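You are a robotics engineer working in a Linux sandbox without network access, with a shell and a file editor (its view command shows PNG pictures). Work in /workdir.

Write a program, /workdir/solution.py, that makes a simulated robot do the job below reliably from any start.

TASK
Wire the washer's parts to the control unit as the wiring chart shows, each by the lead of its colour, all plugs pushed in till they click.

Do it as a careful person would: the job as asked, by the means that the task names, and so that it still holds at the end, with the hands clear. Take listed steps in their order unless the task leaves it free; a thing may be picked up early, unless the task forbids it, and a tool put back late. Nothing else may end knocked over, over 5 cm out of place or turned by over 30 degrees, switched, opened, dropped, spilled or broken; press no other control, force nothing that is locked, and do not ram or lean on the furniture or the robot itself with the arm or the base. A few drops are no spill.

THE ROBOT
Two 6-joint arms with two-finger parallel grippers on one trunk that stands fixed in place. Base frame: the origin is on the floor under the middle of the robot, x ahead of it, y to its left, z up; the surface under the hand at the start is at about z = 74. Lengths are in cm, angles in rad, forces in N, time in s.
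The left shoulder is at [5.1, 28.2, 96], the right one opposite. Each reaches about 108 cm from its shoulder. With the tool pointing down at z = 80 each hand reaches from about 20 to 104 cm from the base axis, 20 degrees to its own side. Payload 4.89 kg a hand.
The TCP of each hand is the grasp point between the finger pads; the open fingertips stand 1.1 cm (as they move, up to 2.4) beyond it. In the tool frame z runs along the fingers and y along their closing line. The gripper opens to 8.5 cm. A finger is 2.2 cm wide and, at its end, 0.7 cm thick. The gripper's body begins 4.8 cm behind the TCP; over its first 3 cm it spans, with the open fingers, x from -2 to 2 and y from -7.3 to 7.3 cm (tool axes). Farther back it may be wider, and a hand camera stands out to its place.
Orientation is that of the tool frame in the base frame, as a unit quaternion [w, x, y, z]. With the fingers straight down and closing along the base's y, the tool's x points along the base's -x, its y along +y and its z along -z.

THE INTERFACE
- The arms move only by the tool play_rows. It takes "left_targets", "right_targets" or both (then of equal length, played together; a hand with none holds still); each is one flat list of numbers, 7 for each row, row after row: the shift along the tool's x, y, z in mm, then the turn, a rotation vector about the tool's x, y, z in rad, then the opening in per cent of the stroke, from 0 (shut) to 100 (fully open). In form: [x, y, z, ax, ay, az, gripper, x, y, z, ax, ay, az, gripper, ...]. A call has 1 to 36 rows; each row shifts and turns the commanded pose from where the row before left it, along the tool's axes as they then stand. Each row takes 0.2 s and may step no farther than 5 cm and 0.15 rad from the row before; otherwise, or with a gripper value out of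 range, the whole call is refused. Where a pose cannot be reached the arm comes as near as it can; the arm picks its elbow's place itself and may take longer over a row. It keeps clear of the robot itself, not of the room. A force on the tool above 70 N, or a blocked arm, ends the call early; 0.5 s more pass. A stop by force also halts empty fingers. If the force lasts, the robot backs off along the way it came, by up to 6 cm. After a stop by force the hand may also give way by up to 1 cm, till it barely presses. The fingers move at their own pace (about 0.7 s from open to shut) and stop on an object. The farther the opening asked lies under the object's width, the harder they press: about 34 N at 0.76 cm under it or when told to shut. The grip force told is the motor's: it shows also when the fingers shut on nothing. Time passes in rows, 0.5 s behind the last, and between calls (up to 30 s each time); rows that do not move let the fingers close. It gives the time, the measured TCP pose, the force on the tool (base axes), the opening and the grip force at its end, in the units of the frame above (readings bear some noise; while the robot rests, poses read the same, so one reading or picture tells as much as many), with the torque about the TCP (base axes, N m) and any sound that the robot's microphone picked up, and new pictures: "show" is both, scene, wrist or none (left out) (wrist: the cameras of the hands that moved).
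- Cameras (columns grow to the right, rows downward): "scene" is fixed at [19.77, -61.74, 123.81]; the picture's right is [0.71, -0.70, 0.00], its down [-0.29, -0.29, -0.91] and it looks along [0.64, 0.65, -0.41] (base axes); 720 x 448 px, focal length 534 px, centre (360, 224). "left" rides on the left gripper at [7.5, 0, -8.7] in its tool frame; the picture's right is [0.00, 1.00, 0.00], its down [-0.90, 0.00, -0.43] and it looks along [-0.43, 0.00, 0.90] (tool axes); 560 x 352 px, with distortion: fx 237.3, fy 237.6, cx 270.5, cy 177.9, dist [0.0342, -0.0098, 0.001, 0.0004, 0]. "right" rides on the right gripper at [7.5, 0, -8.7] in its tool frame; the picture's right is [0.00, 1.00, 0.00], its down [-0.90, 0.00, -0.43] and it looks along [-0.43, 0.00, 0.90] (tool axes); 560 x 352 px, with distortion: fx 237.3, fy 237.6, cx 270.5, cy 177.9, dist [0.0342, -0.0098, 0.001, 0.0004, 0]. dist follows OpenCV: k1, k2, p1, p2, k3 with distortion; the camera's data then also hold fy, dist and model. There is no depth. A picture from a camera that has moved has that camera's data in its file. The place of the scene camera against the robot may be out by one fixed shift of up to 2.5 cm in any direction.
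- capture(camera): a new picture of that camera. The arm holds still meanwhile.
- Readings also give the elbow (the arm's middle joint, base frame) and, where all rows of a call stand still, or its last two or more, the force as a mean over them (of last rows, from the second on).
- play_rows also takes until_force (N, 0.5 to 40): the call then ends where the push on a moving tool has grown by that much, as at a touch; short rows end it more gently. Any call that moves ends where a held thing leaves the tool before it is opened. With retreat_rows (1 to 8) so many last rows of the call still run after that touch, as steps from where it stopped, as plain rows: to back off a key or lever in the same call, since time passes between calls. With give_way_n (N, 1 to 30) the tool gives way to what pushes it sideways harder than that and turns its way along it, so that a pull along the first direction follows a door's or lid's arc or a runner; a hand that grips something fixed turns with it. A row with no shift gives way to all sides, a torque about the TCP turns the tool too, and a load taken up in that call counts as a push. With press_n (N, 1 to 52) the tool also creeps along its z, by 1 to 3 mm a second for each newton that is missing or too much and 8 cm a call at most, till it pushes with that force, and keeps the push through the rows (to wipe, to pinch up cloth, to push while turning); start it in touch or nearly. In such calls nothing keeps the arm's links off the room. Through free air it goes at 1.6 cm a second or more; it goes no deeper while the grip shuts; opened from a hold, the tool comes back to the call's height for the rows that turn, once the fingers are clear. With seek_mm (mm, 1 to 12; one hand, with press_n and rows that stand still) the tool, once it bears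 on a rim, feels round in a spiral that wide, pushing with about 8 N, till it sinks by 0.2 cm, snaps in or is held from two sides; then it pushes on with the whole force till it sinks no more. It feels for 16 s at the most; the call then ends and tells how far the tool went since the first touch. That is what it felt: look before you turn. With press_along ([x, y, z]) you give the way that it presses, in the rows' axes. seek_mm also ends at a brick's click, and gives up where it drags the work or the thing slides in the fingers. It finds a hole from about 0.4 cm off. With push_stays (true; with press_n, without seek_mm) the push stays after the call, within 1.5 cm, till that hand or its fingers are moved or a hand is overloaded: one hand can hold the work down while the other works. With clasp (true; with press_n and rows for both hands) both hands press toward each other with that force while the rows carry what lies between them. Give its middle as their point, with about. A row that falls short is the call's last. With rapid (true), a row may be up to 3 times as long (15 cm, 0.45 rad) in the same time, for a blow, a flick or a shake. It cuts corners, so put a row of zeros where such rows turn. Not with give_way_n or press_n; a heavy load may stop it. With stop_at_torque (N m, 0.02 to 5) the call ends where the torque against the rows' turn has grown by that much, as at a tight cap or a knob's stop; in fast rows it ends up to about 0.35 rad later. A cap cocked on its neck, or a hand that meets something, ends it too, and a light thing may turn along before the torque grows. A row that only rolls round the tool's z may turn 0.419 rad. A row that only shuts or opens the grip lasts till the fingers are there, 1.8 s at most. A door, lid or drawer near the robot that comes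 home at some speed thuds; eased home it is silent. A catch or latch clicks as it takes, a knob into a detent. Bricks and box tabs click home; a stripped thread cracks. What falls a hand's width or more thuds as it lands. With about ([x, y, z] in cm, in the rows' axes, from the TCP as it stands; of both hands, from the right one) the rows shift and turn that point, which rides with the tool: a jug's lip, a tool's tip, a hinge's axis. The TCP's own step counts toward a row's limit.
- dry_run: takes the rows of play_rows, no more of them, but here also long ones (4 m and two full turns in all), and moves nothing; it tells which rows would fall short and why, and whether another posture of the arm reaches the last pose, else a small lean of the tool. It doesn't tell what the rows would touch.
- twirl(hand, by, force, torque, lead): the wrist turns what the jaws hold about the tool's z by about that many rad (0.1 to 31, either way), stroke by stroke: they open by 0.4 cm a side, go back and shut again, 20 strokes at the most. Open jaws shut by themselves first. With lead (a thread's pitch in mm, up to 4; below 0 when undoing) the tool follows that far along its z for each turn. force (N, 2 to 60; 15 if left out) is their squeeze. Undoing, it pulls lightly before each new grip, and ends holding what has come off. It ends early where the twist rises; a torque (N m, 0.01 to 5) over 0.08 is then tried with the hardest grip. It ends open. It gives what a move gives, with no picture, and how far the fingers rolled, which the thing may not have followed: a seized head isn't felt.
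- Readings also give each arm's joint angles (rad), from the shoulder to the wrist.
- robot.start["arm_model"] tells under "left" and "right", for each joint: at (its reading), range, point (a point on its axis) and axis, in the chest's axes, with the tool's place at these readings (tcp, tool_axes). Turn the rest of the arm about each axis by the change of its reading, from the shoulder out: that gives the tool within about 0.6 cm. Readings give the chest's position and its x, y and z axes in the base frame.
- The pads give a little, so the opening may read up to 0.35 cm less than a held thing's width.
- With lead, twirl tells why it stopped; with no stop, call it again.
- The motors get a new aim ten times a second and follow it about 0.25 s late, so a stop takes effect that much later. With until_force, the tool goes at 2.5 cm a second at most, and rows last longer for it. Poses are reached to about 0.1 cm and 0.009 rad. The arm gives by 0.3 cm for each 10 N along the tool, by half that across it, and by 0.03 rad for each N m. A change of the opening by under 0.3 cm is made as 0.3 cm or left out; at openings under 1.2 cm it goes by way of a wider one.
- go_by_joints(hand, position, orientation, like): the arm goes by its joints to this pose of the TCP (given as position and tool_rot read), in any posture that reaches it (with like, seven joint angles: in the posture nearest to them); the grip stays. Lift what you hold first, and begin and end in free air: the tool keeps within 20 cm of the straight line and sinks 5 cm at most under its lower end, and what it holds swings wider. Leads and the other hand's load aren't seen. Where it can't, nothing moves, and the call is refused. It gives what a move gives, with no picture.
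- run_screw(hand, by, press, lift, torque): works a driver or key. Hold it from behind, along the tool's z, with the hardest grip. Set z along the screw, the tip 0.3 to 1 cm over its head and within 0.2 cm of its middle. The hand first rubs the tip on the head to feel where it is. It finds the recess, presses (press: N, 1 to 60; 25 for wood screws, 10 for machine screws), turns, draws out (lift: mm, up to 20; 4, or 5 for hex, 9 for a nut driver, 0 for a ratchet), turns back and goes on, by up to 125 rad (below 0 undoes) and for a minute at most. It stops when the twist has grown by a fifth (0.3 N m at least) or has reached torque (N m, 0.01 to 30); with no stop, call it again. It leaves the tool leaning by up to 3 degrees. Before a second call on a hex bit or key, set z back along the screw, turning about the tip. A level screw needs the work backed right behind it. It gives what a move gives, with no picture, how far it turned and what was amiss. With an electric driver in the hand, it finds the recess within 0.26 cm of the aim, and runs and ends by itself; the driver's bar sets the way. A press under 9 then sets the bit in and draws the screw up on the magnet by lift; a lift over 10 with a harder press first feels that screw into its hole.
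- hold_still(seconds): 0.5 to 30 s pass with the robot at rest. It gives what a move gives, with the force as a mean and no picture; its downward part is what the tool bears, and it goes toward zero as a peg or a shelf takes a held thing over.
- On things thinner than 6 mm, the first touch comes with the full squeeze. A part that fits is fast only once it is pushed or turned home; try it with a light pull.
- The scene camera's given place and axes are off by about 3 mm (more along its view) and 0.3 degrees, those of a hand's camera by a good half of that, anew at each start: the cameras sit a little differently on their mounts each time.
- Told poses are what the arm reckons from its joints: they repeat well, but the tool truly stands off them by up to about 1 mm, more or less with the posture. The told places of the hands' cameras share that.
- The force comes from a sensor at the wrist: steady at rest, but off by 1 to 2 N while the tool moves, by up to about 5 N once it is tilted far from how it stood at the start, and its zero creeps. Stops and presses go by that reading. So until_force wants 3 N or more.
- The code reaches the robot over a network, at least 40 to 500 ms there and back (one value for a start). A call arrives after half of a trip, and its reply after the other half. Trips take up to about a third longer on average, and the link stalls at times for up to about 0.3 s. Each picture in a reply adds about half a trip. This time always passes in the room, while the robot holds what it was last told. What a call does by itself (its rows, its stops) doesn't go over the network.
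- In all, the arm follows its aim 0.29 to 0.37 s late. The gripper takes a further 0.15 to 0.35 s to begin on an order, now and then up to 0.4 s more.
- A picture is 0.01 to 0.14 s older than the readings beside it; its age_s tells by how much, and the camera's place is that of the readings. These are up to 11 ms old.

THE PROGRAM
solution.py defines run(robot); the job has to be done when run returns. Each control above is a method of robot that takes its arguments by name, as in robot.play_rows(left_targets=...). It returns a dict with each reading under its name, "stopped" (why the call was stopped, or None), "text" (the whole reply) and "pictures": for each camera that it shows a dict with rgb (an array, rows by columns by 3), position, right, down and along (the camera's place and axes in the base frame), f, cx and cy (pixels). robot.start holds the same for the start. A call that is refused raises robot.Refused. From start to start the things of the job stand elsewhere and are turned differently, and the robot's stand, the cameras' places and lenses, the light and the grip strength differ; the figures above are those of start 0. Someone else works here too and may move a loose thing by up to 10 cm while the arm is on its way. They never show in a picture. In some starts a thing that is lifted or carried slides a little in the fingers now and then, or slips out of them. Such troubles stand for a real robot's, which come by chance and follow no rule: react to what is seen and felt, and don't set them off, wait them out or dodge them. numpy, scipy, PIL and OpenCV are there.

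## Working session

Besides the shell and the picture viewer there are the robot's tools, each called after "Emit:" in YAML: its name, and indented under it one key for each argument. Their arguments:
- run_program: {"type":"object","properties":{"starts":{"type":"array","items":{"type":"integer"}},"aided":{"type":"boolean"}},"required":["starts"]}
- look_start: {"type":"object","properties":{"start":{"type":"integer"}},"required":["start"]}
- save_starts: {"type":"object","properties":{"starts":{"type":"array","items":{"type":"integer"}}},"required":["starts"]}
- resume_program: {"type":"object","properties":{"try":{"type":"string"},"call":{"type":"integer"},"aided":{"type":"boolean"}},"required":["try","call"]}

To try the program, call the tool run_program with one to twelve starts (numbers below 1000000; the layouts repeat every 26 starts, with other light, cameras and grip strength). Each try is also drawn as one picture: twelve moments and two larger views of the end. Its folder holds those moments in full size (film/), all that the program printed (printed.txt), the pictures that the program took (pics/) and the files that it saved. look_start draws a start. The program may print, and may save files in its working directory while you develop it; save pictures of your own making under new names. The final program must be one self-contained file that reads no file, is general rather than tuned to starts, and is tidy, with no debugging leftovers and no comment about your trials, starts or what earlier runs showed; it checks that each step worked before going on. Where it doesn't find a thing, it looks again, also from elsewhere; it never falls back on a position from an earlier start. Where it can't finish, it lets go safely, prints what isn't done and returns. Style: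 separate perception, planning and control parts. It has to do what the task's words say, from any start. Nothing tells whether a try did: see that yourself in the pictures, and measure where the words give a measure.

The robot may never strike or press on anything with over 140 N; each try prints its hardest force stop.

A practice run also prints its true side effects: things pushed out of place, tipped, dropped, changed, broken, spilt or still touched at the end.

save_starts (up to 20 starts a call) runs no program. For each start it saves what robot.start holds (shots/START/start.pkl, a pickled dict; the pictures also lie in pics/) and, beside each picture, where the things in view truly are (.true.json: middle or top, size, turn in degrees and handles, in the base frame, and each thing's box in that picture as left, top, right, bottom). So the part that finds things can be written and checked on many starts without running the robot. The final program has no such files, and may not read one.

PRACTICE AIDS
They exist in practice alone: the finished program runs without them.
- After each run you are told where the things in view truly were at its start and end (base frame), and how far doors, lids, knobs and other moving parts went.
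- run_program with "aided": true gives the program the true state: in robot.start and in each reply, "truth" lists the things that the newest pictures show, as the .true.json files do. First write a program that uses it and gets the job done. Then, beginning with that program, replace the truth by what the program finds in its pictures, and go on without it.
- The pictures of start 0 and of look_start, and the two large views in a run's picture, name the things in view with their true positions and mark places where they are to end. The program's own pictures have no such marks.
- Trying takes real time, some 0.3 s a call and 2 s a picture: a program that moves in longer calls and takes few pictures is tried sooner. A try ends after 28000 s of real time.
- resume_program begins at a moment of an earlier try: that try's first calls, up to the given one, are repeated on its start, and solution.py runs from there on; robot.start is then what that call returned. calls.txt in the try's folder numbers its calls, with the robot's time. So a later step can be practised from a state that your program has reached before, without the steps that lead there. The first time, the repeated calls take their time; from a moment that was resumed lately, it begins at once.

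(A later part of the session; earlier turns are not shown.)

```bash
cd /workdir && cat src/00_head.py src/10_camera.py src/20_sockets.py src/25_colour.py src/30_chart.py
```

```text
"""Wire the washer's parts to the control unit as the wiring chart shows.

Perception reads the chart, finds the sockets and follows the leads with the hand cameras.
Planning chooses the next plug and a grip on it that touches nothing else.
Control moves the arms, pushes the plugs home and checks every step.
Lengths are in cm, angles in rad, forces in N.
"""
import itertools
from collections import Counter
from dataclasses import dataclass, field, replace

import cv2
import numpy as np
from scipy import ndimage
from scipy.linalg import block_diag
from scipy.optimize import least_squares, minimize
from scipy.spatial import cKDTree
from scipy.spatial.transform import Rotation

HANDS = ("left", "right")
OTHER = {"left": "right", "right": "left"}
UP = np.array([0.0, 0.0, 1.0])
DEG = np.pi / 180

TABLE_Z = 74.0
SOCKET_HOLE = (1.6, 1.0)             # width and height of the dark opening
SOCKET_RIM = (2.36, 1.76)
BODY = np.array([3.0, 1.9, 1.6])     # plug frame: origin mid body, x to the nose, z across the flats
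NOSE = np.array([1.0, 1.5, 0.9])
BOOT = np.array([0.7, 0.8, 0.8])
LEAD_RADIUS = 0.22
STROKE = 8.5
# A finger by height above its tip: half its width, and how far it stands out beyond its pad's face.
FINGER = np.array([[0, 1.1, 0.75], [1.0, 1.1, 0.75], [1.7, 1.1, 1.4], [4.6, 1.4, 3.1], [6.0, 2.0, 3.6],
                   [8.8, 2.0, 5.0], [10.0, 3.8, 5.2]])


def unit(v):
    return v / np.linalg.norm(v, axis=-1, keepdims=True)


def rotation(vector):
    return Rotation.from_rotvec(vector).as_matrix()


def turn_between(a, b):
    """The rotation vector, in a's axes, that leads from orientation a to b."""
    return Rotation.from_matrix(a.T @ b).as_rotvec()


def heading_frame(heading):
    return rotation(UP * heading)


def tool_axes(heading, pitch, roll=0.0):
    """Fingers down, camera behind them; pitch swings them toward the heading, roll to its left."""
    return (heading_frame(heading) @ rotation([roll, 0, 0]) @ rotation([0, -pitch, 0])
            @ np.diag([-1.0, 1.0, -1.0]))


def tool_pose(reply, hand):
    w, x, y, z = reply[hand + "_tool_rot"]
    return np.array(reply[hand + "_position"], float), Rotation.from_quat([x, y, z, w]).as_matrix()


def tip_reach(opening):
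    """How far the fingertips stand beyond the TCP."""
    return np.interp(opening, [0, 3.0, 4.8, 6.5, STROKE], [2.4, 2.37, 2.25, 1.85, 1.1])

# ---------------------------------------------------------------- perception: cameras

class View:
    """One picture with the place and the lens of its camera."""

    def __init__(self, picture, tool, opening):
        self.rgb = picture["rgb"]
        self.grey = cv2.cvtColor(self.rgb, cv2.COLOR_RGB2GRAY).astype(np.float32)
        self.position = self.told = np.array(picture["position"], float)
        self.tint = np.ones(3, np.float32)
        u, _, vt = np.linalg.svd(np.array([picture[k] for k in ("right", "down", "along")], float))
        self.axes = u @ vt
        self.focal = np.array([picture["f"], picture.get("fy", picture["f"])], float)
        self.centre = np.array([picture["cx"], picture["cy"]], float)
        self.dist = np.array(picture.get("dist", np.zeros(5)), float)
        self.tool, self.opening = tool, opening
        self.cache = {}

    def calibrate(self, mount, tint):
        self.position, self.tint = self.told + self.tool[1] @ mount, tint
        return self

    def project(self, points):
        """Pixels of the points; those behind the camera or far outside land outside the picture."""
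        c = (np.asarray(points, float) - self.position) @ self.axes.T
        depth = np.maximum(c[..., 2], 1e-3)
        x, y = np.clip(c[..., 0] / depth, -1.6, 1.6), np.clip(c[..., 1] / depth, -1.2, 1.2)
        k1, k2, p1, p2, k3 = self.dist
        r = x * x + y * y
        gain = 1 + r * (k1 + r * (k2 + r * k3))
        u = x * gain + 2 * p1 * x * y + p2 * (r + 2 * x * x)
        v = y * gain + p1 * (r + 2 * y * y) + 2 * p2 * x * y
        return np.where(c[..., 2:] > 0.5, np.stack([u, v], -1) * self.focal + self.centre, -1e3)

    def rays(self, pixels):
        matrix = np.array([[self.focal[0], 0, self.centre[0]], [0, self.focal[1], self.centre[1]], [0, 0, 1]])
        flat = cv2.undistortPoints(np.array(pixels, float).reshape(-1, 1, 2), matrix, self.dist).reshape(-1, 2)
        return unit(np.c_[flat, np.ones(len(flat))] @ self.axes)

    def on_plane(self, pixels, point, normal):
        rays = self.rays(pixels)
        return self.position + rays * ((point - self.position) @ normal / (rays @ normal))[:, None]

    def inside(self, pixels, margin=0):
        height, width = self.grey.shape
        return ((pixels[..., 0] >= margin) & (pixels[..., 0] <= width - 1 - margin)
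                & (pixels[..., 1] >= margin) & (pixels[..., 1] <= height - 1 - margin))

    def rectify(self, image, centre, right, up, size, step):
        """The patch of a plane round centre, seen square on, with step cm to the pixel."""
        a, b = [(np.arange(n) - (n - 1) / 2) * step for n in (int(round(s / step)) for s in size)]
        pixels = self.project(centre + a[None, :, None] * right - b[:, None, None] * up).astype(np.float32)
        return cv2.remap(image, pixels[..., 0], pixels[..., 1], cv2.INTER_CUBIC, borderMode=cv2.BORDER_REPLICATE)


def sample(image, pixels, order=1):
    """The image's values at the pixels: blended, or with order 0 the nearest."""
    if order == 0:
        cols, rows = (np.clip(np.round(pixels[..., k]).astype(int), 0, image.shape[1 - k] - 1) for k in (0, 1))
        return image[rows, cols]
    return ndimage.map_coordinates(image, [pixels[..., 1], pixels[..., 0]], order=1, mode="nearest")


def triangulate(origins, rays, weights=None):
    """The point nearest to all the rays, and its distance from each."""
    weights = np.ones(len(rays)) if weights is None else np.asarray(weights)
    across = np.eye(3) - rays[:, :, None] * rays[:, None, :]
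    point = np.linalg.solve(np.einsum("n,nij->ij", weights, across) + 1e-9 * np.eye(3),
                            np.einsum("n,nij,nj->i", weights, across, origins))
    return point, np.linalg.norm(np.einsum("nij,nj->ni", across, point - origins), axis=1)


# Edges of an open finger: two ends and the way to the brighter side (tool axes, y from the pad's face).
FINGER_EDGES = [
    ((1.1, 0.15, 0.3), (1.1, 0.15, -2.3), (0, 1, 0)),
    ((1.1, 0.68, -0.9), (1.1, 0.68, -2.3), (0, -1, 0)),
    ((1.1, 0.25, -2.65), (1.1, 0.58, -2.65), (0, 0, 1)),
    ((0.4, 0.0, 1.1), (-0.4, 0.0, 1.1), (0, 0, 1)),
    ((-1.1, 0.0, 0.2), (-1.1, 0.0, -2.2), (-1, 0, 0)),
]


def mount_error(views):
    """How far a hand's camera sits from its told place (tool axes), judged by the open fingers."""
    view = views[0]
    position, axes = view.tool
    image = cv2.GaussianBlur(np.log(np.mean([v.grey for v in views], axis=0) + 10), (0, 0), 0.8)
    points, normals = [], []
    for (a, b, bright), side in itertools.product(FINGER_EDGES, (1, -1)):
        mirror = np.array([1, side, 1])
        line = position + (np.linspace(a, b, 12) + [0, view.opening / 2, 0]) * mirror @ axes.T
        pixels = view.project(line)
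        normal = unit(pixels[-1] - pixels[0])[::-1] * [1, -1]
        normal *= np.sign(normal @ (view.project(line[0] + 0.05 * axes @ (bright * mirror)) - pixels[0]))
        points.append(line)
        normals.append(np.tile(normal, (len(line), 1)))
    points, normals = np.vstack(points), np.vstack(normals)
    points = points + view.position - view.told

    def mismatch(shift):
        pixels = view.project(points - (shift @ axes.T)[..., None, :])
        return -np.tanh(2 * (sample(image, pixels + normals) - sample(image, pixels - normals))).mean(-1)

    grid = np.array(list(itertools.product(np.arange(-0.48, 0.5, 0.06), repeat=3)))
    start = grid[np.argmin(mismatch(grid))]
    return minimize(mismatch, start, method="Nelder-Mead",
                    options={"initial_simplex": start + 0.03 * np.eye(4, 3), "xatol": 1e-3}).x



def table_tint(views):
    """The colour in which a camera shows the grey table under the hand."""
    colours = []
    for view in views:
        spots = np.array([[x, y, 0] for x in range(-4, 13) for y in range(-20, 21)]) + [*view.tool[0][:2], TABLE_Z]
        pixels = np.round(view.project(spots)).astype(int)
        pixels = pixels[view.inside(pixels)]
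        colours.append(view.rgb[pixels[:, 1], pixels[:, 0]][~hand_mask(view)[pixels[:, 1], pixels[:, 0]]])
    return np.median(np.vstack(colours), axis=0).astype(np.float32)


def hand_mask(view):
    """The pixels that the camera's own gripper hides."""
    if "hand" not in view.cache:
        mask = np.zeros(view.grey.shape, np.uint8)
        position, axes = view.tool
        for side, first in itertools.product((1, -1), range(len(FINGER) - 2)):
            corners = [[x * half, side * min(view.opening / 2 + y, 6.5), tip_reach(view.opening) - height]
                       for height, half, outer in FINGER[first:first + 2] for x in (1, -1) for y in (0, outer)]
            pixels = np.round(view.project(position + corners @ axes.T)).astype(np.int32)
            cv2.fillConvexPoly(mask, cv2.convexHull(pixels), 1)
        view.cache["hand"] = cv2.dilate(mask, np.ones((7, 7))) > 0
    return view.cache["hand"]

# ---------------------------------------------------------------- perception: sockets

@dataclass
class Board:
    """The row of sockets from left to right; axes: into the sockets, to the left, up."""
    sockets: np.ndarray
    axes: np.ndarray

    @property
    def heading(self):
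        return np.arctan2(self.axes[1, 0], self.axes[0, 0])

    @property
    def origin(self):
        return np.append(self.sockets[:, :2].mean(0), TABLE_Z)

    def local(self, points):
        """Depth behind the faces, distance left of the row's middle, height over the table."""
        return (points - self.origin) @ self.axes

    def place(self, points):
        return self.origin + np.asarray(points, float) @ self.axes.T


def socket_pattern(step, size):
    """The hole and the rim of a socket as masks of a rectified patch."""
    a, b = [np.abs(np.arange(n) - (n - 1) / 2) * step for n in (int(round(s / step)) for s in size)]

    def box(width, height):
        return np.outer(np.clip((height / 2 - b) / step + 0.5, 0, 1), np.clip((width / 2 - a) / step + 0.5, 0, 1))

    return box(*SOCKET_HOLE), box(*SOCKET_RIM) - box(*SOCKET_HOLE)


def dark_windows(view):
    """Middles (pixels) and areas of the dark four-sided spots that lie within a bright frame."""
    grey = cv2.GaussianBlur(view.grey, (0, 0), 0.6)
    top = np.percentile(grey, 97)
    found = []
    for level in (0.5, 0.4, 0.3):
        count, labels, stats, middles = cv2.connectedComponentsWithStats((grey < level * top).astype(np.uint8), connectivity=4)
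        for i in range(1, count):
            x, y, w, h, area = stats[i]
            if not (20 <= area <= 900 and 1.0 < w / h < 4.5 and view.inside(np.array([[x, y], [x + w, y + h]]), 4).all()):
                continue
            spot = (labels[y - 3:y + h + 3, x - 3:x + w + 3] == i).astype(np.uint8)
            patch = grey[y - 3:y + h + 3, x - 3:x + w + 3]
            hull = cv2.fillConvexPoly(np.zeros_like(spot), cv2.convexHull(cv2.findNonZero(spot)), 1)
            ring = cv2.dilate(spot, np.ones((5, 5))) > cv2.dilate(spot, np.ones((3, 3)))
            if (area > 0.88 * hull.sum() and np.percentile(patch[ring], 20) > 1.6 * np.median(patch[spot > 0])
                    and all(np.linalg.norm(middles[i] - m) > 3 for m, _ in found)):
                found.append((middles[i], area))
    return found


def socket_candidates(views):
    """Points at which two or more views show a dark window of a socket's size."""
    spots = [(k, view.position, view.rays(middle)[0], area)
             for k, view in enumerate(views) for middle, area in dark_windows(view)]
    points = []
    for pair in itertools.combinations(spots, 2):
        origins, rays = np.array([s[1] for s in pair]), np.array([s[2] for s in pair])
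        if pair[0][0] == pair[1][0] or rays[0] @ rays[1] > np.cos(8 * DEG):
            continue
        point, misses = triangulate(origins, rays)
        if misses.max() > 0.2 or not TABLE_Z + 1 < point[2] < TABLE_Z + 10:
            continue
        sizes = []
        for (k, origin, ray, area) in pair:
            distance, slant = (point - origin) @ ray, ray @ views[k].axes[2]
            sizes.append(area * distance ** 2 * slant ** 3 / views[k].focal.prod() / max(ray[0], 0.1))
        if all(0.55 < size / np.prod(SOCKET_HOLE) < 1.5 for size in sizes):
            points.append(point)
    return np.array(points).reshape(-1, 3)


def match_socket(view, point, axes, reach=0.6):
    """Where on the face through the point the view shows a socket, or None."""
    step, inner = 0.025, np.array(SOCKET_RIM) - 0.25
    corners = point + np.array([[0, a, b] for a in (-1.5, 1.5) for b in (-1.1, 1.1)]) @ axes.T
    if not view.inside(view.project(corners), 2).all() or unit(point - view.position) @ axes[:, 0] < 0.45:
        return None
    patch = view.rectify(view.grey, point, -axes[:, 1], UP, inner + 2 * reach, step)
    pattern = cv2.GaussianBlur(socket_pattern(step, inner)[1].astype(np.float32), (0, 0), 2.0)
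    score = cv2.matchTemplate(patch, pattern, cv2.TM_CCOEFF_NORMED)
    row, col = np.unravel_index(np.argmax(score), score.shape)
    if score[row, col] < 0.85 or not (0 < row < score.shape[0] - 1 and 0 < col < score.shape[1] - 1):
        return None

    def peak(a, b, c):
        return 0.5 * (a - c) / min(a - 2 * b + c, -1e-9)

    right = (col + peak(*score[row, col - 1:col + 2]) - (score.shape[1] - 1) / 2) * step
    down = (row + peak(*score[row - 1:row + 2, col]) - (score.shape[0] - 1) / 2) * step
    return point - right * axes[:, 1] - down * UP


def locate_socket(views, point, axes):
    """A socket's place from all the views that show it, or None if they don't fix it."""
    for reach in (0.7, 0.3):
        seen = [(view.position, match_socket(view, point, axes, reach)) for view in views]
        origins = np.array([origin for origin, spot in seen if spot is not None])
        if len(origins) < 2:
            return None
        offsets = np.array([spot for _, spot in seen if spot is not None]) - origins
        rays = unit(offsets)
        if (rays @ rays.T).min() > np.cos(10 * DEG):
            return None
        point, misses = triangulate(origins, rays, 1 / (offsets ** 2).sum(1))
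    return point if np.median(misses) < 0.15 else None


def row_axes(points):
    slope = np.polyfit(points[:, 1], points[:, 0], 1)[0]
    return heading_frame(-np.arctan(slope))


def find_board(views):
    """The level, straight row of sockets that the views show, or None."""
    points = socket_candidates(views)
    best = np.zeros((0, 3))
    for a, b in itertools.combinations(points[::max(1, len(points) // 60)], 2):
        way = (b - a) * [1, 1, 0]
        if abs(way[1]) < 10 or abs(way[0]) > 0.5 * abs(way[1]) or abs(a[2] - b[2]) > 0.5:
            continue
        row = points[np.linalg.norm(np.cross(points - a, unit(way)), axis=1) < 0.7]
        if len(np.unique(np.round(row[:, 1] / 3))) > len(np.unique(np.round(best[:, 1] / 3))):
            best = row
    if len(best) < 3:
        return None
    axes = row_axes(best)
    best = best[np.argsort(-best[:, 1])]
    groups = np.split(best, np.flatnonzero(-np.diff(best[:, 1]) > 1.2) + 1)
    sockets = [locate_socket(views, np.median(group, axis=0), axes) for group in groups]
    sockets = np.array([socket for socket in sockets if socket is not None])
    return Board(sockets, row_axes(sockets)) if len(sockets) > 2 else None


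# ---------------------------------------------------------------- perception: colours

# Hue, tolerance (degrees) and least saturation of each lead's colour under neutral light.
COLOURS = {"red": (1, 14, 0.33), "yellow": (50, 11, 0.36), "green": (133, 30, 0.24),
           "blue": (221, 20, 0.30), "purple": (270, 22, 0.26)}
COLOUR_INDEX = {name: i for i, name in enumerate(COLOURS)}
PLAIN, DARK = len(COLOURS), len(COLOURS) + 1


def balanced(view):
    """The picture without its colour cast, scaled so that the grey of the table is 1."""
    if "balanced" not in view.cache:
        view.cache["balanced"] = cv2.GaussianBlur(view.rgb.astype(np.float32), (0, 0), 0.5) / view.tint
    return view.cache["balanced"]


def colour_labels(view):
    """For each pixel the index of its colour, or PLAIN, or DARK."""
    if "labels" not in view.cache:
        hue, saturation, value = cv2.split(cv2.cvtColor(balanced(view), cv2.COLOR_RGB2HSV))
        labels = np.where(value < 0.42, DARK, PLAIN).astype(np.uint8)
        for i, (middle, tolerance, least) in enumerate(COLOURS.values()):
            near = np.abs((hue - middle + 180) % 360 - 180) < tolerance
            labels[near & (saturation > least) & (saturation * value > 0.13)] = i
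        view.cache["labels"] = labels
    return view.cache["labels"]


# ---------------------------------------------------------------- perception: chart

BAR_LENGTH, ROW_PITCH = 200, 64      # pixels of the rectified chart


@dataclass
class ChartRow:
    """One line of the chart: the lead's colour and pictures of the port's and the part's name."""
    colour: str
    port: np.ndarray
    part: np.ndarray


def colour_bars(view):
    """Colour and both ends (pixels, the reader's left first) of each straight bar on bright paper."""
    labels, bright = colour_labels(view), balanced(view).min(2)
    bars = []
    for colour, index in COLOUR_INDEX.items():
        count, parts, stats, _ = cv2.connectedComponentsWithStats((labels == index).astype(np.uint8))
        for i in np.flatnonzero(stats[1:, cv2.CC_STAT_AREA] > 80) + 1:
            pixels = np.argwhere(parts == i)[:, ::-1].astype(float)
            middle = pixels.mean(0)
            _, spread, (along, across) = np.linalg.svd(pixels - middle, full_matrices=False)
            length, width = spread * np.sqrt(12 / len(pixels))
            along = along * np.sign(along @ view.axes[:2, 1])
            ends = middle + np.outer([0.5, -0.5], along) * length
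            beside = middle + np.outer([1, -1], across) * (width / 2 + 2)
            if (8 < length / width < 30 and len(pixels) > 0.75 * length * width and view.inside(ends, 12).all()
                    and sample(bright, beside).max() > 0.7):
                bars.append((colour, ends))
    return bars


def lettering(cell):
    """The print in a framed cell of the chart, cut to its bounds; ink is bright."""
    paper = np.percentile(cell, 70)
    ink = np.clip(1 - cell / paper, 0, 1)
    count, parts, stats, _ = cv2.connectedComponentsWithStats((ink > 0.55 * np.percentile(ink, 97)).astype(np.uint8))
    letters = [i for i, (_, y, _, h, area) in enumerate(stats)
               if i and y > 0 and y + h < len(cell) and h > 0.3 * len(cell) and area > 40]
    if not letters:
        return None
    rows, cols = np.nonzero(np.isin(parts, letters))
    return ink[max(rows.min() - 2, 0):rows.max() + 3, max(cols.min() - 2, 0):cols.max() + 3].astype(np.float32)


def read_chart(view):
    """The chart's lines from top to bottom, or None if the view doesn't show them all."""
    bars = colour_bars(view)
    choices = [[bar for bar in bars if bar[0] == colour] for colour in COLOURS]
    best = (4.5, None, None)
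    for column in itertools.product(*choices):
        column = sorted(column, key=lambda bar: -view.rays(bar[1].mean(0))[0, 2])
        seen = view.rays(np.vstack([ends for _, ends in column])) @ view.axes.T
        layout = np.array([[x, row * ROW_PITCH] for row in range(len(column)) for x in (0, BAR_LENGTH)], float)
        warp, _ = cv2.findHomography(layout, seen[:, :2] / seen[:, 2:])
        if warp is not None:
            fitted = cv2.perspectiveTransform(layout[None], warp)[0]
            error = np.abs(fitted - seen[:, :2] / seen[:, 2:]).max() * view.focal[0]
            best = min(best, (error, column, warp), key=lambda entry: entry[0])
    _, column, warp = best
    if column is None:
        return None

    def cell(left, right, row):
        grid = np.stack(np.meshgrid(np.arange(left, right) * 1.0, row * ROW_PITCH + np.arange(-31, 14.0)), -1)
        flat = cv2.perspectiveTransform(grid, warp)
        pixels = view.project(view.position + 10 * np.dstack([flat, np.ones(flat.shape[:2])]) @ view.axes)
        return lettering(sample(view.grey, pixels)) if view.inside(pixels).all() else None

    rows = [ChartRow(colour, cell(-52, -6, row), cell(BAR_LENGTH + 3, BAR_LENGTH + 208, row))
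            for row, (colour, _) in enumerate(column)]
    return None if any(row.port is None or row.part is None for row in rows) else rows


def label_likeness(views, board, index, word, is_port):
    """How well the print above a socket agrees with a word from the chart (1 at best)."""
    step, socket = 0.04, board.sockets[index]
    centre, size = (socket + 1.9 * UP, (3.0, 2.6)) if is_port else (socket + 2.5 * UP, (9.0, 2.0))
    widths = np.arange(1.1, 2.1, 0.1) if is_port else np.arange(4.4, 8.4, 0.1)
    heights = (1.5, 1.7, 1.9) if is_port else (0.7, 0.85, 1.0)
    corners = centre + np.outer([-0.5, 0.5], board.axes[:, 1]) * size[0]
    usable = [view for view in views if view.inside(view.project(corners)).all()]
    usable.sort(key=lambda view: np.linalg.norm(view.position - centre))
    best = 0.0
    for view in usable[:3]:
        patch = view.rectify(view.grey, centre, -board.axes[:, 1], UP, size, step)
        for width, height in itertools.product(widths, heights):
            model = cv2.resize(word, (int(width / step), int(height / step)), interpolation=cv2.INTER_AREA)
            score = cv2.matchTemplate(patch, cv2.GaussianBlur(model, (0, 0), 1.0), cv2.TM_CCOEFF_NORMED)
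            best = max(best, -score.min() if is_port else np.abs(score).max())
    return best


def match_chart(rows, board, views):
    """For each colour its two sockets (the port's first), or None if the labels leave a doubt."""
    count = len(rows)
    if len(board.sockets) != 2 * count:
        return None
    place = board.local(board.sockets)[:, 1]
    first = np.argmin(place[:count + 1] - place[count - 1:])
    ports = list(range(first, first + count))
    parts = [i for i in range(2 * count) if i not in ports]
    chosen = []
    for sockets, is_port in ((ports, True), (parts, False)):
        scores = np.array([[label_likeness(views, board, i, row.port if is_port else row.part, is_port)
                            for i in sockets] for row in rows])
        totals = sorted((scores[range(count), order].sum(), order) for order in itertools.permutations(range(count)))
        if totals[-1][0] < 0.65 * count or totals[-1][0] - totals[-2][0] < 0.1:
            return None
        chosen.append([sockets[k] for k in totals[-1][1]])
    return {row.colour: pair for row, pair in zip(rows, zip(*chosen))}
```

```bash
cd /workdir && cat src/40_leads.py
```

```text
# ---------------------------------------------------------------- perception: leads and plugs

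VOXEL = 0.2
BEVEL = 0.1
EDGE_NOISE = 0.6
LOOSE = (1.5, 1.5, 1.5, 0.5, 0.25, 0.6)
CORNERS = np.array(list(itertools.product((-0.5, 0.5), repeat=3)))
BODY_BLOCK = CORNERS * BODY
NOSE_BLOCK = CORNERS * NOSE + [(BODY[0] + NOSE[0]) / 2, 0, 0]
BOOT_BLOCK = CORNERS * BOOT - [(BODY[0] + BOOT[0]) / 2, 0, 0]
# Points on the lower rear and the upper front edge of a held plug, where its outline begins and ends.
HELD_EDGES = np.array([[-1.47, y, -0.77] for y in (-0.78, -0.68, -0.58, 0.58, 0.68, 0.78)]
                      + [[1.44, y, 0.74] for y in np.linspace(-0.72, 0.72, 8)])


@dataclass
class Plug:
    colour: str
    centre: np.ndarray
    axes: np.ndarray
    fit: float = 0.0                 # share of its outline that the pictures bear out

    def place(self, points):
        return self.centre + np.asarray(points, float) @ self.axes.T

    def local(self, points):
        return (points - self.centre) @ self.axes

    @property
    def tip(self):
        return self.place([BODY[0] / 2 + NOSE[0], 0, 0])

    @property
    def heading(self):
        return np.arctan2(self.axes[1, 0], self.axes[0, 0])

    @property
    def roll(self):
        return np.arctan2(self.axes[2, 1], self.axes[2, 2])

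    @property
    def on_side(self):
        return bool(abs(self.roll) > 45 * DEG)

    def stepped(self, step):
        """The plug shifted and turned along its own axes."""
        return replace(self, centre=self.place(step[:3]), axes=self.axes @ rotation(step[3:]))

    def in_tool(self, tool):
        return Plug(self.colour, (self.centre - tool[0]) @ tool[1], tool[1].T @ self.axes, self.fit)

    def carried_by(self, tool):
        return Plug(self.colour, tool[0] + tool[1] @ self.centre, tool[1] @ self.axes, self.fit)

    def surface(self):
        """Points that fill the body, the nose and the boot."""
        def fill(block):
            steps = [np.linspace(low, high, int((high - low) / 0.3) + 2) for low, high in zip(block[0], block[-1])]
            return np.stack(np.meshgrid(*steps), -1).reshape(-1, 3)
        return self.place(np.vstack([fill(block) for block in (BODY_BLOCK, NOSE_BLOCK, BOOT_BLOCK)]))


@dataclass
class Scene:
    """The loose plugs, the plugs in the sockets (by socket), and points along each colour's lead."""
    loose: list = field(default_factory=list)
    plugged: dict = field(default_factory=dict)
    leads: dict = field(default_factory=dict)

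    @property
    def plugs(self):
        return self.loose + list(self.plugged.values())


def colour_votes(view):
    """Per pixel: which colours it shows (a bit each), and whether something might hide a lead there."""
    if "votes" not in view.cache:
        labels, near = colour_labels(view), np.ones((3, 3), np.uint8)
        bits = sum(cv2.dilate((labels == i).astype(np.uint8), near) << i for i in range(len(COLOURS)))
        view.cache["votes"] = bits, (bits > 0) | (cv2.dilate((labels == DARK).astype(np.uint8), near) > 0)
    return view.cache["votes"]


def colour_hull(views, colour, board):
    """The points before the board that show this colour in three views and bare table in none."""
    index = COLOUR_INDEX[colour]
    heights = TABLE_Z + np.arange(VOXEL, 9, VOXEL)
    cells = [np.zeros((0, 3))]
    for view in views:
        pixels = np.argwhere(colour_labels(view) == index)[::2, ::-1]
        if len(pixels):
            rays = view.rays(pixels)
            rays = rays[rays[:, 2] < -0.2]
            points = view.position + rays[:, None] * ((heights - view.position[2]) / rays[:, 2:])[..., None]
            local = board.local(points)
            cells.append(np.round(points[(local[..., 0] < -0.1) & (local[..., 0] > -45) & (np.abs(local[..., 1]) < 75)] / VOXEL))
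    keys = np.unique((np.vstack(cells).astype(np.int64) + 1024) @ [1 << 24, 1 << 12, 1])
    points = (np.stack([keys >> 24, keys >> 12 & 4095, keys & 4095], 1) - 1024) * VOXEL
    votes, hidden = np.zeros(len(points), int), np.zeros(len(points), int)
    for view in views:
        pixels = view.project(points)
        inside = view.inside(pixels)
        bits, covered, hand = (sample(image, pixels, order=0) for image in (*colour_votes(view), hand_mask(view)))
        shows = inside & (bits >> index & 1 > 0)
        misses = inside & ~hand & ~shows
        keep = ~misses | covered
        points, votes, hidden = points[keep], (votes + shows)[keep], (hidden + misses)[keep]
    return points[(votes >= 3) & (hidden < votes - 1)]


def outline(view, plug, block, count):
    """Samples of the outline of the body or the nose: points in the plug's frame, outward normals in the picture."""
    corners = block - 2 * BEVEL * CORNERS
    pixels = view.project(plug.place(corners))
    order = cv2.convexHull(pixels.astype(np.float32), returnPoints=False)[:, 0]
    points, normals = [np.zeros((0, 3))], [np.zeros((0, 2))]
    for a, b in zip(order, np.roll(order, -1)):
        way = pixels[b] - pixels[a]
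        if np.linalg.norm(way) > 3:
            normal = unit(way)[::-1] * [1, -1]
            points.append(np.linspace(corners[a], corners[b], count + 2)[1:-1])
            normals.append(np.tile(normal * np.sign(normal @ (pixels[a] - pixels.mean(0))), (count, 1)))
    return np.vstack(points), np.vstack(normals)


def overlaps(view, plug, block, pixels):
    """Which pixels lie on this block of the plug, or right beside it."""
    hull = cv2.convexHull(view.project(plug.place(block)).astype(np.float32))
    return np.array([cv2.pointPolygonTest(hull, tuple(pixel), True) > -1.0 for pixel in pixels.tolist()], bool)


def colour_edges(view, colour, pixels, normals, reach):
    """How far along each normal the colour ends (pixels); nan where it doesn't end within reach."""
    step, side = 0.5, 5
    offsets = np.arange(-reach - side * step, reach + (side + 1) * step, step)
    lines = pixels[:, None] + offsets[:, None] * normals[:, None]
    shows = sample(colour_labels(view), lines, order=0) == COLOUR_INDEX[colour]
    ends = shows[:, side:-side - 1] & ~shows[:, side + 1:-side] & shows[:, side - 3:-side - 4] & ~shows[:, 2 * side:-1]
    nearest = np.argmin(np.where(ends, np.abs(offsets[side:-side - 1]), np.inf), axis=1)
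    window = lines[np.arange(len(pixels))[:, None], nearest[:, None] + np.arange(2 * side + 1)]
    profile = np.stack([sample(balanced(view)[..., k], window) for k in range(3)], -1)
    change = profile[:, 0] - profile[:, -1]
    share = np.einsum("nsk,nk->ns", profile - profile[:, -1:], change) / ((change ** 2).sum(1)[:, None] + 1e-6)
    found = offsets[nearest] + (np.clip(share, 0, 1).sum(1) - 0.5) * step
    return np.where(ends.any(1) & view.inside(pixels, reach), found, np.nan)


def white_edges(view, pixels, normals, reach):
    """How far along each normal the white of a nose ends (pixels); nan where it doesn't end within reach."""
    offsets = np.arange(-reach - 1, reach + 1.1, 0.25)
    lines = pixels[:, None] + offsets[:, None] * normals[:, None]
    white = np.min([sample(balanced(view)[..., k], lines) for k in range(3)], axis=0)
    drop = white[:, :-8] - white[:, 8:]
    best = np.argmax(drop, axis=1)
    found = (drop.max(1, initial=0) > 0.12) & (best > 0) & (best < drop.shape[1] - 1)
    return np.where(found, offsets[4:-4][best], np.nan)


def edge_equations(view, plug, reach, nose):
    """For each outline sample: its miss (pixels), and how steps of the plug and of the picture change that."""
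    scale = view.focal[0] / ((plug.centre - view.position) @ view.axes[2])
    reach = max(2.0, reach * scale)
    cover = NOSE_BLOCK if plug.local(view.position)[0] > 0 else BOOT_BLOCK
    parts = []
    for block, count, hider in [(BODY_BLOCK, 6, cover), (NOSE_BLOCK, 4, BODY_BLOCK)][:1 + nose]:
        points, normals = outline(view, plug, block, count)
        edge = view.project(plug.place(points)) + BEVEL * scale * normals
        free = ~overlaps(view, plug, hider, edge)
        points, normals, edge = points[free], normals[free], edge[free]
        misses = (colour_edges(view, plug.colour, edge, normals, reach) if block is BODY_BLOCK
                  else white_edges(view, edge, normals, reach))
        parts.append((points, normals, misses))
    points, normals, misses = map(np.concatenate, zip(*parts))
    steps = [view.project(plug.stepped(1e-3 * e).place(points)) - view.project(plug.place(points)) for e in np.eye(6)]
    return misses, np.einsum("snk,nk->ns", steps, normals) / 1e-3, np.c_[normals, np.full(len(normals), 0.5)]


def fit_plug(views, plug, reaches, slack=LOOSE, prior=None, drift=0.8, nose=True):
    """Move the plug's body till its outline lies on the colour's edges in all views.

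    reaches: how far edges are sought in each round (cm); slack: how far it may well be from the
    prior pose, in shift and turn along its own axes; drift: how far each picture may be out (pixels).
    """
    prior = prior or plug
    views = [view for view in views if view.inside(view.project(plug.centre), 4)]
    if not views:
        return replace(plug, fit=0.0)
    tie = (EDGE_NOISE / np.r_[slack, np.full(3 * len(views), drift)]) ** 2
    for reach in reaches:
        misses, slopes, normals = zip(*(edge_equations(view, plug, reach, nose) for view in views))
        misses, slopes = np.concatenate(misses), np.hstack([np.vstack(slopes), block_diag(*normals)])
        count, found = len(misses), ~np.isnan(misses)
        if found.sum() < 8:
            return replace(plug, fit=0.0)
        misses, slopes = misses[found], slopes[found]
        back = np.r_[plug.local(prior.centre), turn_between(plug.axes, prior.axes), np.zeros(3 * len(views))]
        step = np.zeros(len(tie))
        for _ in range(8):
            weight = 1 / (1 + ((misses - slopes @ step) / (3 * reach)) ** 2)
            step = np.linalg.solve(slopes.T * weight @ slopes + np.diag(tie), slopes.T * weight @ misses + tie * back)
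        plug = plug.stepped(step[:6])
        plug.fit = np.exp(-((misses - slopes @ step) / 0.6) ** 2 / 2).sum() / count
    return plug


def nose_first(views, plug):
    """The plug turned so that x leads to its white nose, and z points upward rather than down."""
    ends = plug.place([[sign * x, y, 0] for sign in (1, -1) for x in (1.85, 2.1, 2.35) for y in (-0.1, 0.1)])
    lead = 0.0
    for view in views:
        pixels = view.project(ends)
        if view.inside(pixels).all():
            white = sample(balanced(view), pixels, order=0).min(-1).reshape(2, -1).mean(1)
            lead += white[0] - white[1]
    axes = plug.axes * ([1, 1, 1] if lead >= 0 else [-1, -1, 1])
    return replace(plug, axes=axes * ([1, 1, 1] if axes[2, 2] >= 0 else [1, -1, -1]))


def clear_views(views, point):
    """The views that show the point and what is close round it, the nearest first."""
    def shows(view):
        pixels = view.project(point + 1.5 * CORNERS)
        return view.inside(pixels, 6).all() and sample(hand_mask(view), pixels, order=0).mean() < 0.3
    return sorted(filter(shows, views), key=lambda view: np.linalg.norm(view.position - point))


def plug_at(views, colour, points):
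    """The plug that best explains a thick clump of a colour's points."""
    middle = points.mean(0)
    along = np.linalg.svd(points[:, :2] - middle[:2])[2][0]
    middle[2] = max(middle[2] - 0.2, TABLE_Z + BODY[2] / 2)
    views = clear_views(views, middle)[:6]
    if len(views) < 2:
        return None
    best = Plug(colour, middle, np.eye(3))
    for turn in (0, 45, -45, 90):
        if best.fit < 0.6:
            guess = Plug(colour, middle, heading_frame(np.arctan2(along[1], along[0]) + turn * DEG))
            best = max(best, fit_plug(views, guess, (0.8, 0.6, 0.35, 0.2), nose=False), key=lambda plug: plug.fit)
    best = nose_first(views, best)

    def likelihood(plug):
        sunk = TABLE_Z - plug.place(BODY_BLOCK)[:, 2].min()
        return plug.fit - 0.5 * max(sunk - 0.15, 0) - 0.03 * abs(plug.axes[2, 1])

    rolled = [fit_plug(views, best.stepped([0, 0, 0, roll * DEG, 0, 0]), (0.4, 0.3, 0.2)) for roll in (0, 90, 45, -45)]
    return nose_first(views, max(rolled, key=likelihood))


def plug_in_socket(views, colour, points, board, index):
    """The plug of this colour that sits in the socket, however deep, or None."""
    seated = Plug(colour, board.sockets[index] - BODY[0] / 2 * board.axes[:, 0], board.axes)
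    if (np.abs(seated.local(points) + [0.3, 0, 0]) < BODY / 2).all(1).sum() * VOXEL ** 3 < 0.4 * BODY.prod():
        return None
    plug = fit_plug(clear_views(views, seated.centre)[:6], seated.stepped([-0.3, 0, 0, 0, 0, 0]), (0.7, 0.4, 0.2),
                    slack=(1.0, 0.1, 0.1, 0.03, 0.08, 0.08), nose=False)
    return plug if plug.fit > 0.35 and np.abs(seated.local(plug.centre)[1:]).max() < 0.5 else None


def loose_plugs(views, colour, points, known):
    """The plugs of a colour besides the known ones, sought where its points are thickest."""
    plugs, tried = list(known), [plug.centre for plug in known]
    while len(plugs) < 2 and len(tried) < 5:
        for middle in tried:
            points = points[np.linalg.norm(points - middle, axis=1) > 2.4]
        seeds = points[::5]
        crowd = cKDTree(points).query_ball_point(seeds, 1.0, return_length=True) if len(seeds) else np.zeros(1)
        if crowd.max() * VOXEL ** 3 < 1.6:
            break
        middle = seeds[np.argmax(crowd)]
        plug = plug_at(views, colour, seeds[(crowd > 0.6 * crowd.max()) & (np.linalg.norm(seeds - middle, axis=1) < 2.6)])
        if plug and plug.fit > 0.4 and all(np.linalg.norm(plug.centre - other.centre) > 1.5 for other in plugs):
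            plugs.append(plug)
            middle = plug.centre
        tried.append(middle)
    return plugs[len(known):]


def lead_core(points, plugs):
    """The middle line of a lead: the points outside its plugs, each drawn in to its neighbours' mean."""
    for plug in plugs:
        beside = plug.local(points + np.outer(np.clip(plug.centre[2] - points[:, 2], -3.0, 1.5), UP))
        points = points[(np.abs(beside[:, 0] - 0.3) > 2.3) | (np.linalg.norm(beside[:, 1:], axis=1) > 1.7)]
    if len(points) == 0:
        return points
    tree = cKDTree(points)
    seeds = points[np.unique(np.round(points / 0.4), axis=0, return_index=True)[1]]
    for _ in range(3):
        near = tree.query_ball_point(seeds, 0.7)
        seeds = np.array([points[i].mean(0) for i in near if len(i) > 4]).reshape(-1, 3)
    seeds[:, 2] = np.maximum(seeds[:, 2], TABLE_Z + LEAD_RADIUS)
    return seeds


def find_scene(views, board, wiring):
    scene = Scene()
    for colour, sockets in wiring.items():
        points = colour_hull(views, colour, board)
        plugged = {index: plug for index in sockets if (plug := plug_in_socket(views, colour, points, board, index))}
        loose = loose_plugs(views, colour, points, list(plugged.values()))
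        scene.plugged.update(plugged)
        scene.loose += loose
        scene.leads[colour] = lead_core(points, loose + list(plugged.values()))
    return scene


def plug_below(view, views, plug):
    """The plug refitted with a new, close view of it; None if it no longer lies where it did."""
    seen = fit_plug([view], plug, (0.5, 0.3, 0.15), slack=(0.4, 0.4, 0.08, 0.08, 0.05, 0.2))
    if seen.fit < 0.4 or np.linalg.norm(seen.centre - plug.centre) > 0.7:
        return None
    if np.linalg.norm(seen.centre - plug.centre) > 0.3:
        return seen
    return fit_plug([view] + clear_views(views, plug.centre)[:4], seen, (0.25, 0.2))


def squared(held):
    """A plug in tool axes as it lies once the pads are flat on its sides."""
    nose, across = unit(held.axes[:, 0] * [1, 0, 1]), np.array([0.0, 1.0, 0.0])
    return replace(held, centre=held.centre * [1, 0, 1], axes=np.column_stack([nose, across, np.cross(nose, across)]))


def slipped(held, slide, lift, pitch, roll):
    """A plug in tool axes once it has moved between the pads, and rolled over the fingertips' edges."""
    plug = held.stepped([slide, 0, lift, 0, pitch, 0])
    pivot, turn = plug.place([0, 0, 0.45]), rotation([-roll, 0, 0])
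    return replace(plug, centre=pivot + turn @ (plug.centre - pivot), axes=turn @ plug.axes)


def plug_in_hand(view, held, slide=0.0, doubt=0.15):
    """The held plug (tool axes) as the hand's camera shows it, given about how far it has slid forward."""
    def pixels(step):
        return view.project(slipped(held, *step[:4]).carried_by(view.tool).place(HELD_EDGES))

    def misfit(step, rows, slack):
        misses = np.nan_to_num(pixels(step)[:, 1] + step[4] * ways - rows) / 0.4
        return np.r_[np.arcsinh(misses), (step - [slide, 0, 0, 0, 0]) / [doubt, 0.4, slack, 0.2, 0.6]]

    step, ways = np.array([slide, 0, 0, 0, 0]), np.sign(HELD_EDGES[:, 0])
    for reach in (18, 6, 3):
        rows = pixels(step)[:, 1] + ways * colour_edges(view, held.colour, pixels(step), np.outer(ways, [0, 1]), reach)
        step = least_squares(misfit, step, args=(rows, 0.3)).x
        if abs(step[2]) < 7 * DEG:
            step = least_squares(misfit, step, args=(rows, 0.02)).x
    return slipped(held, *step[:4])
```

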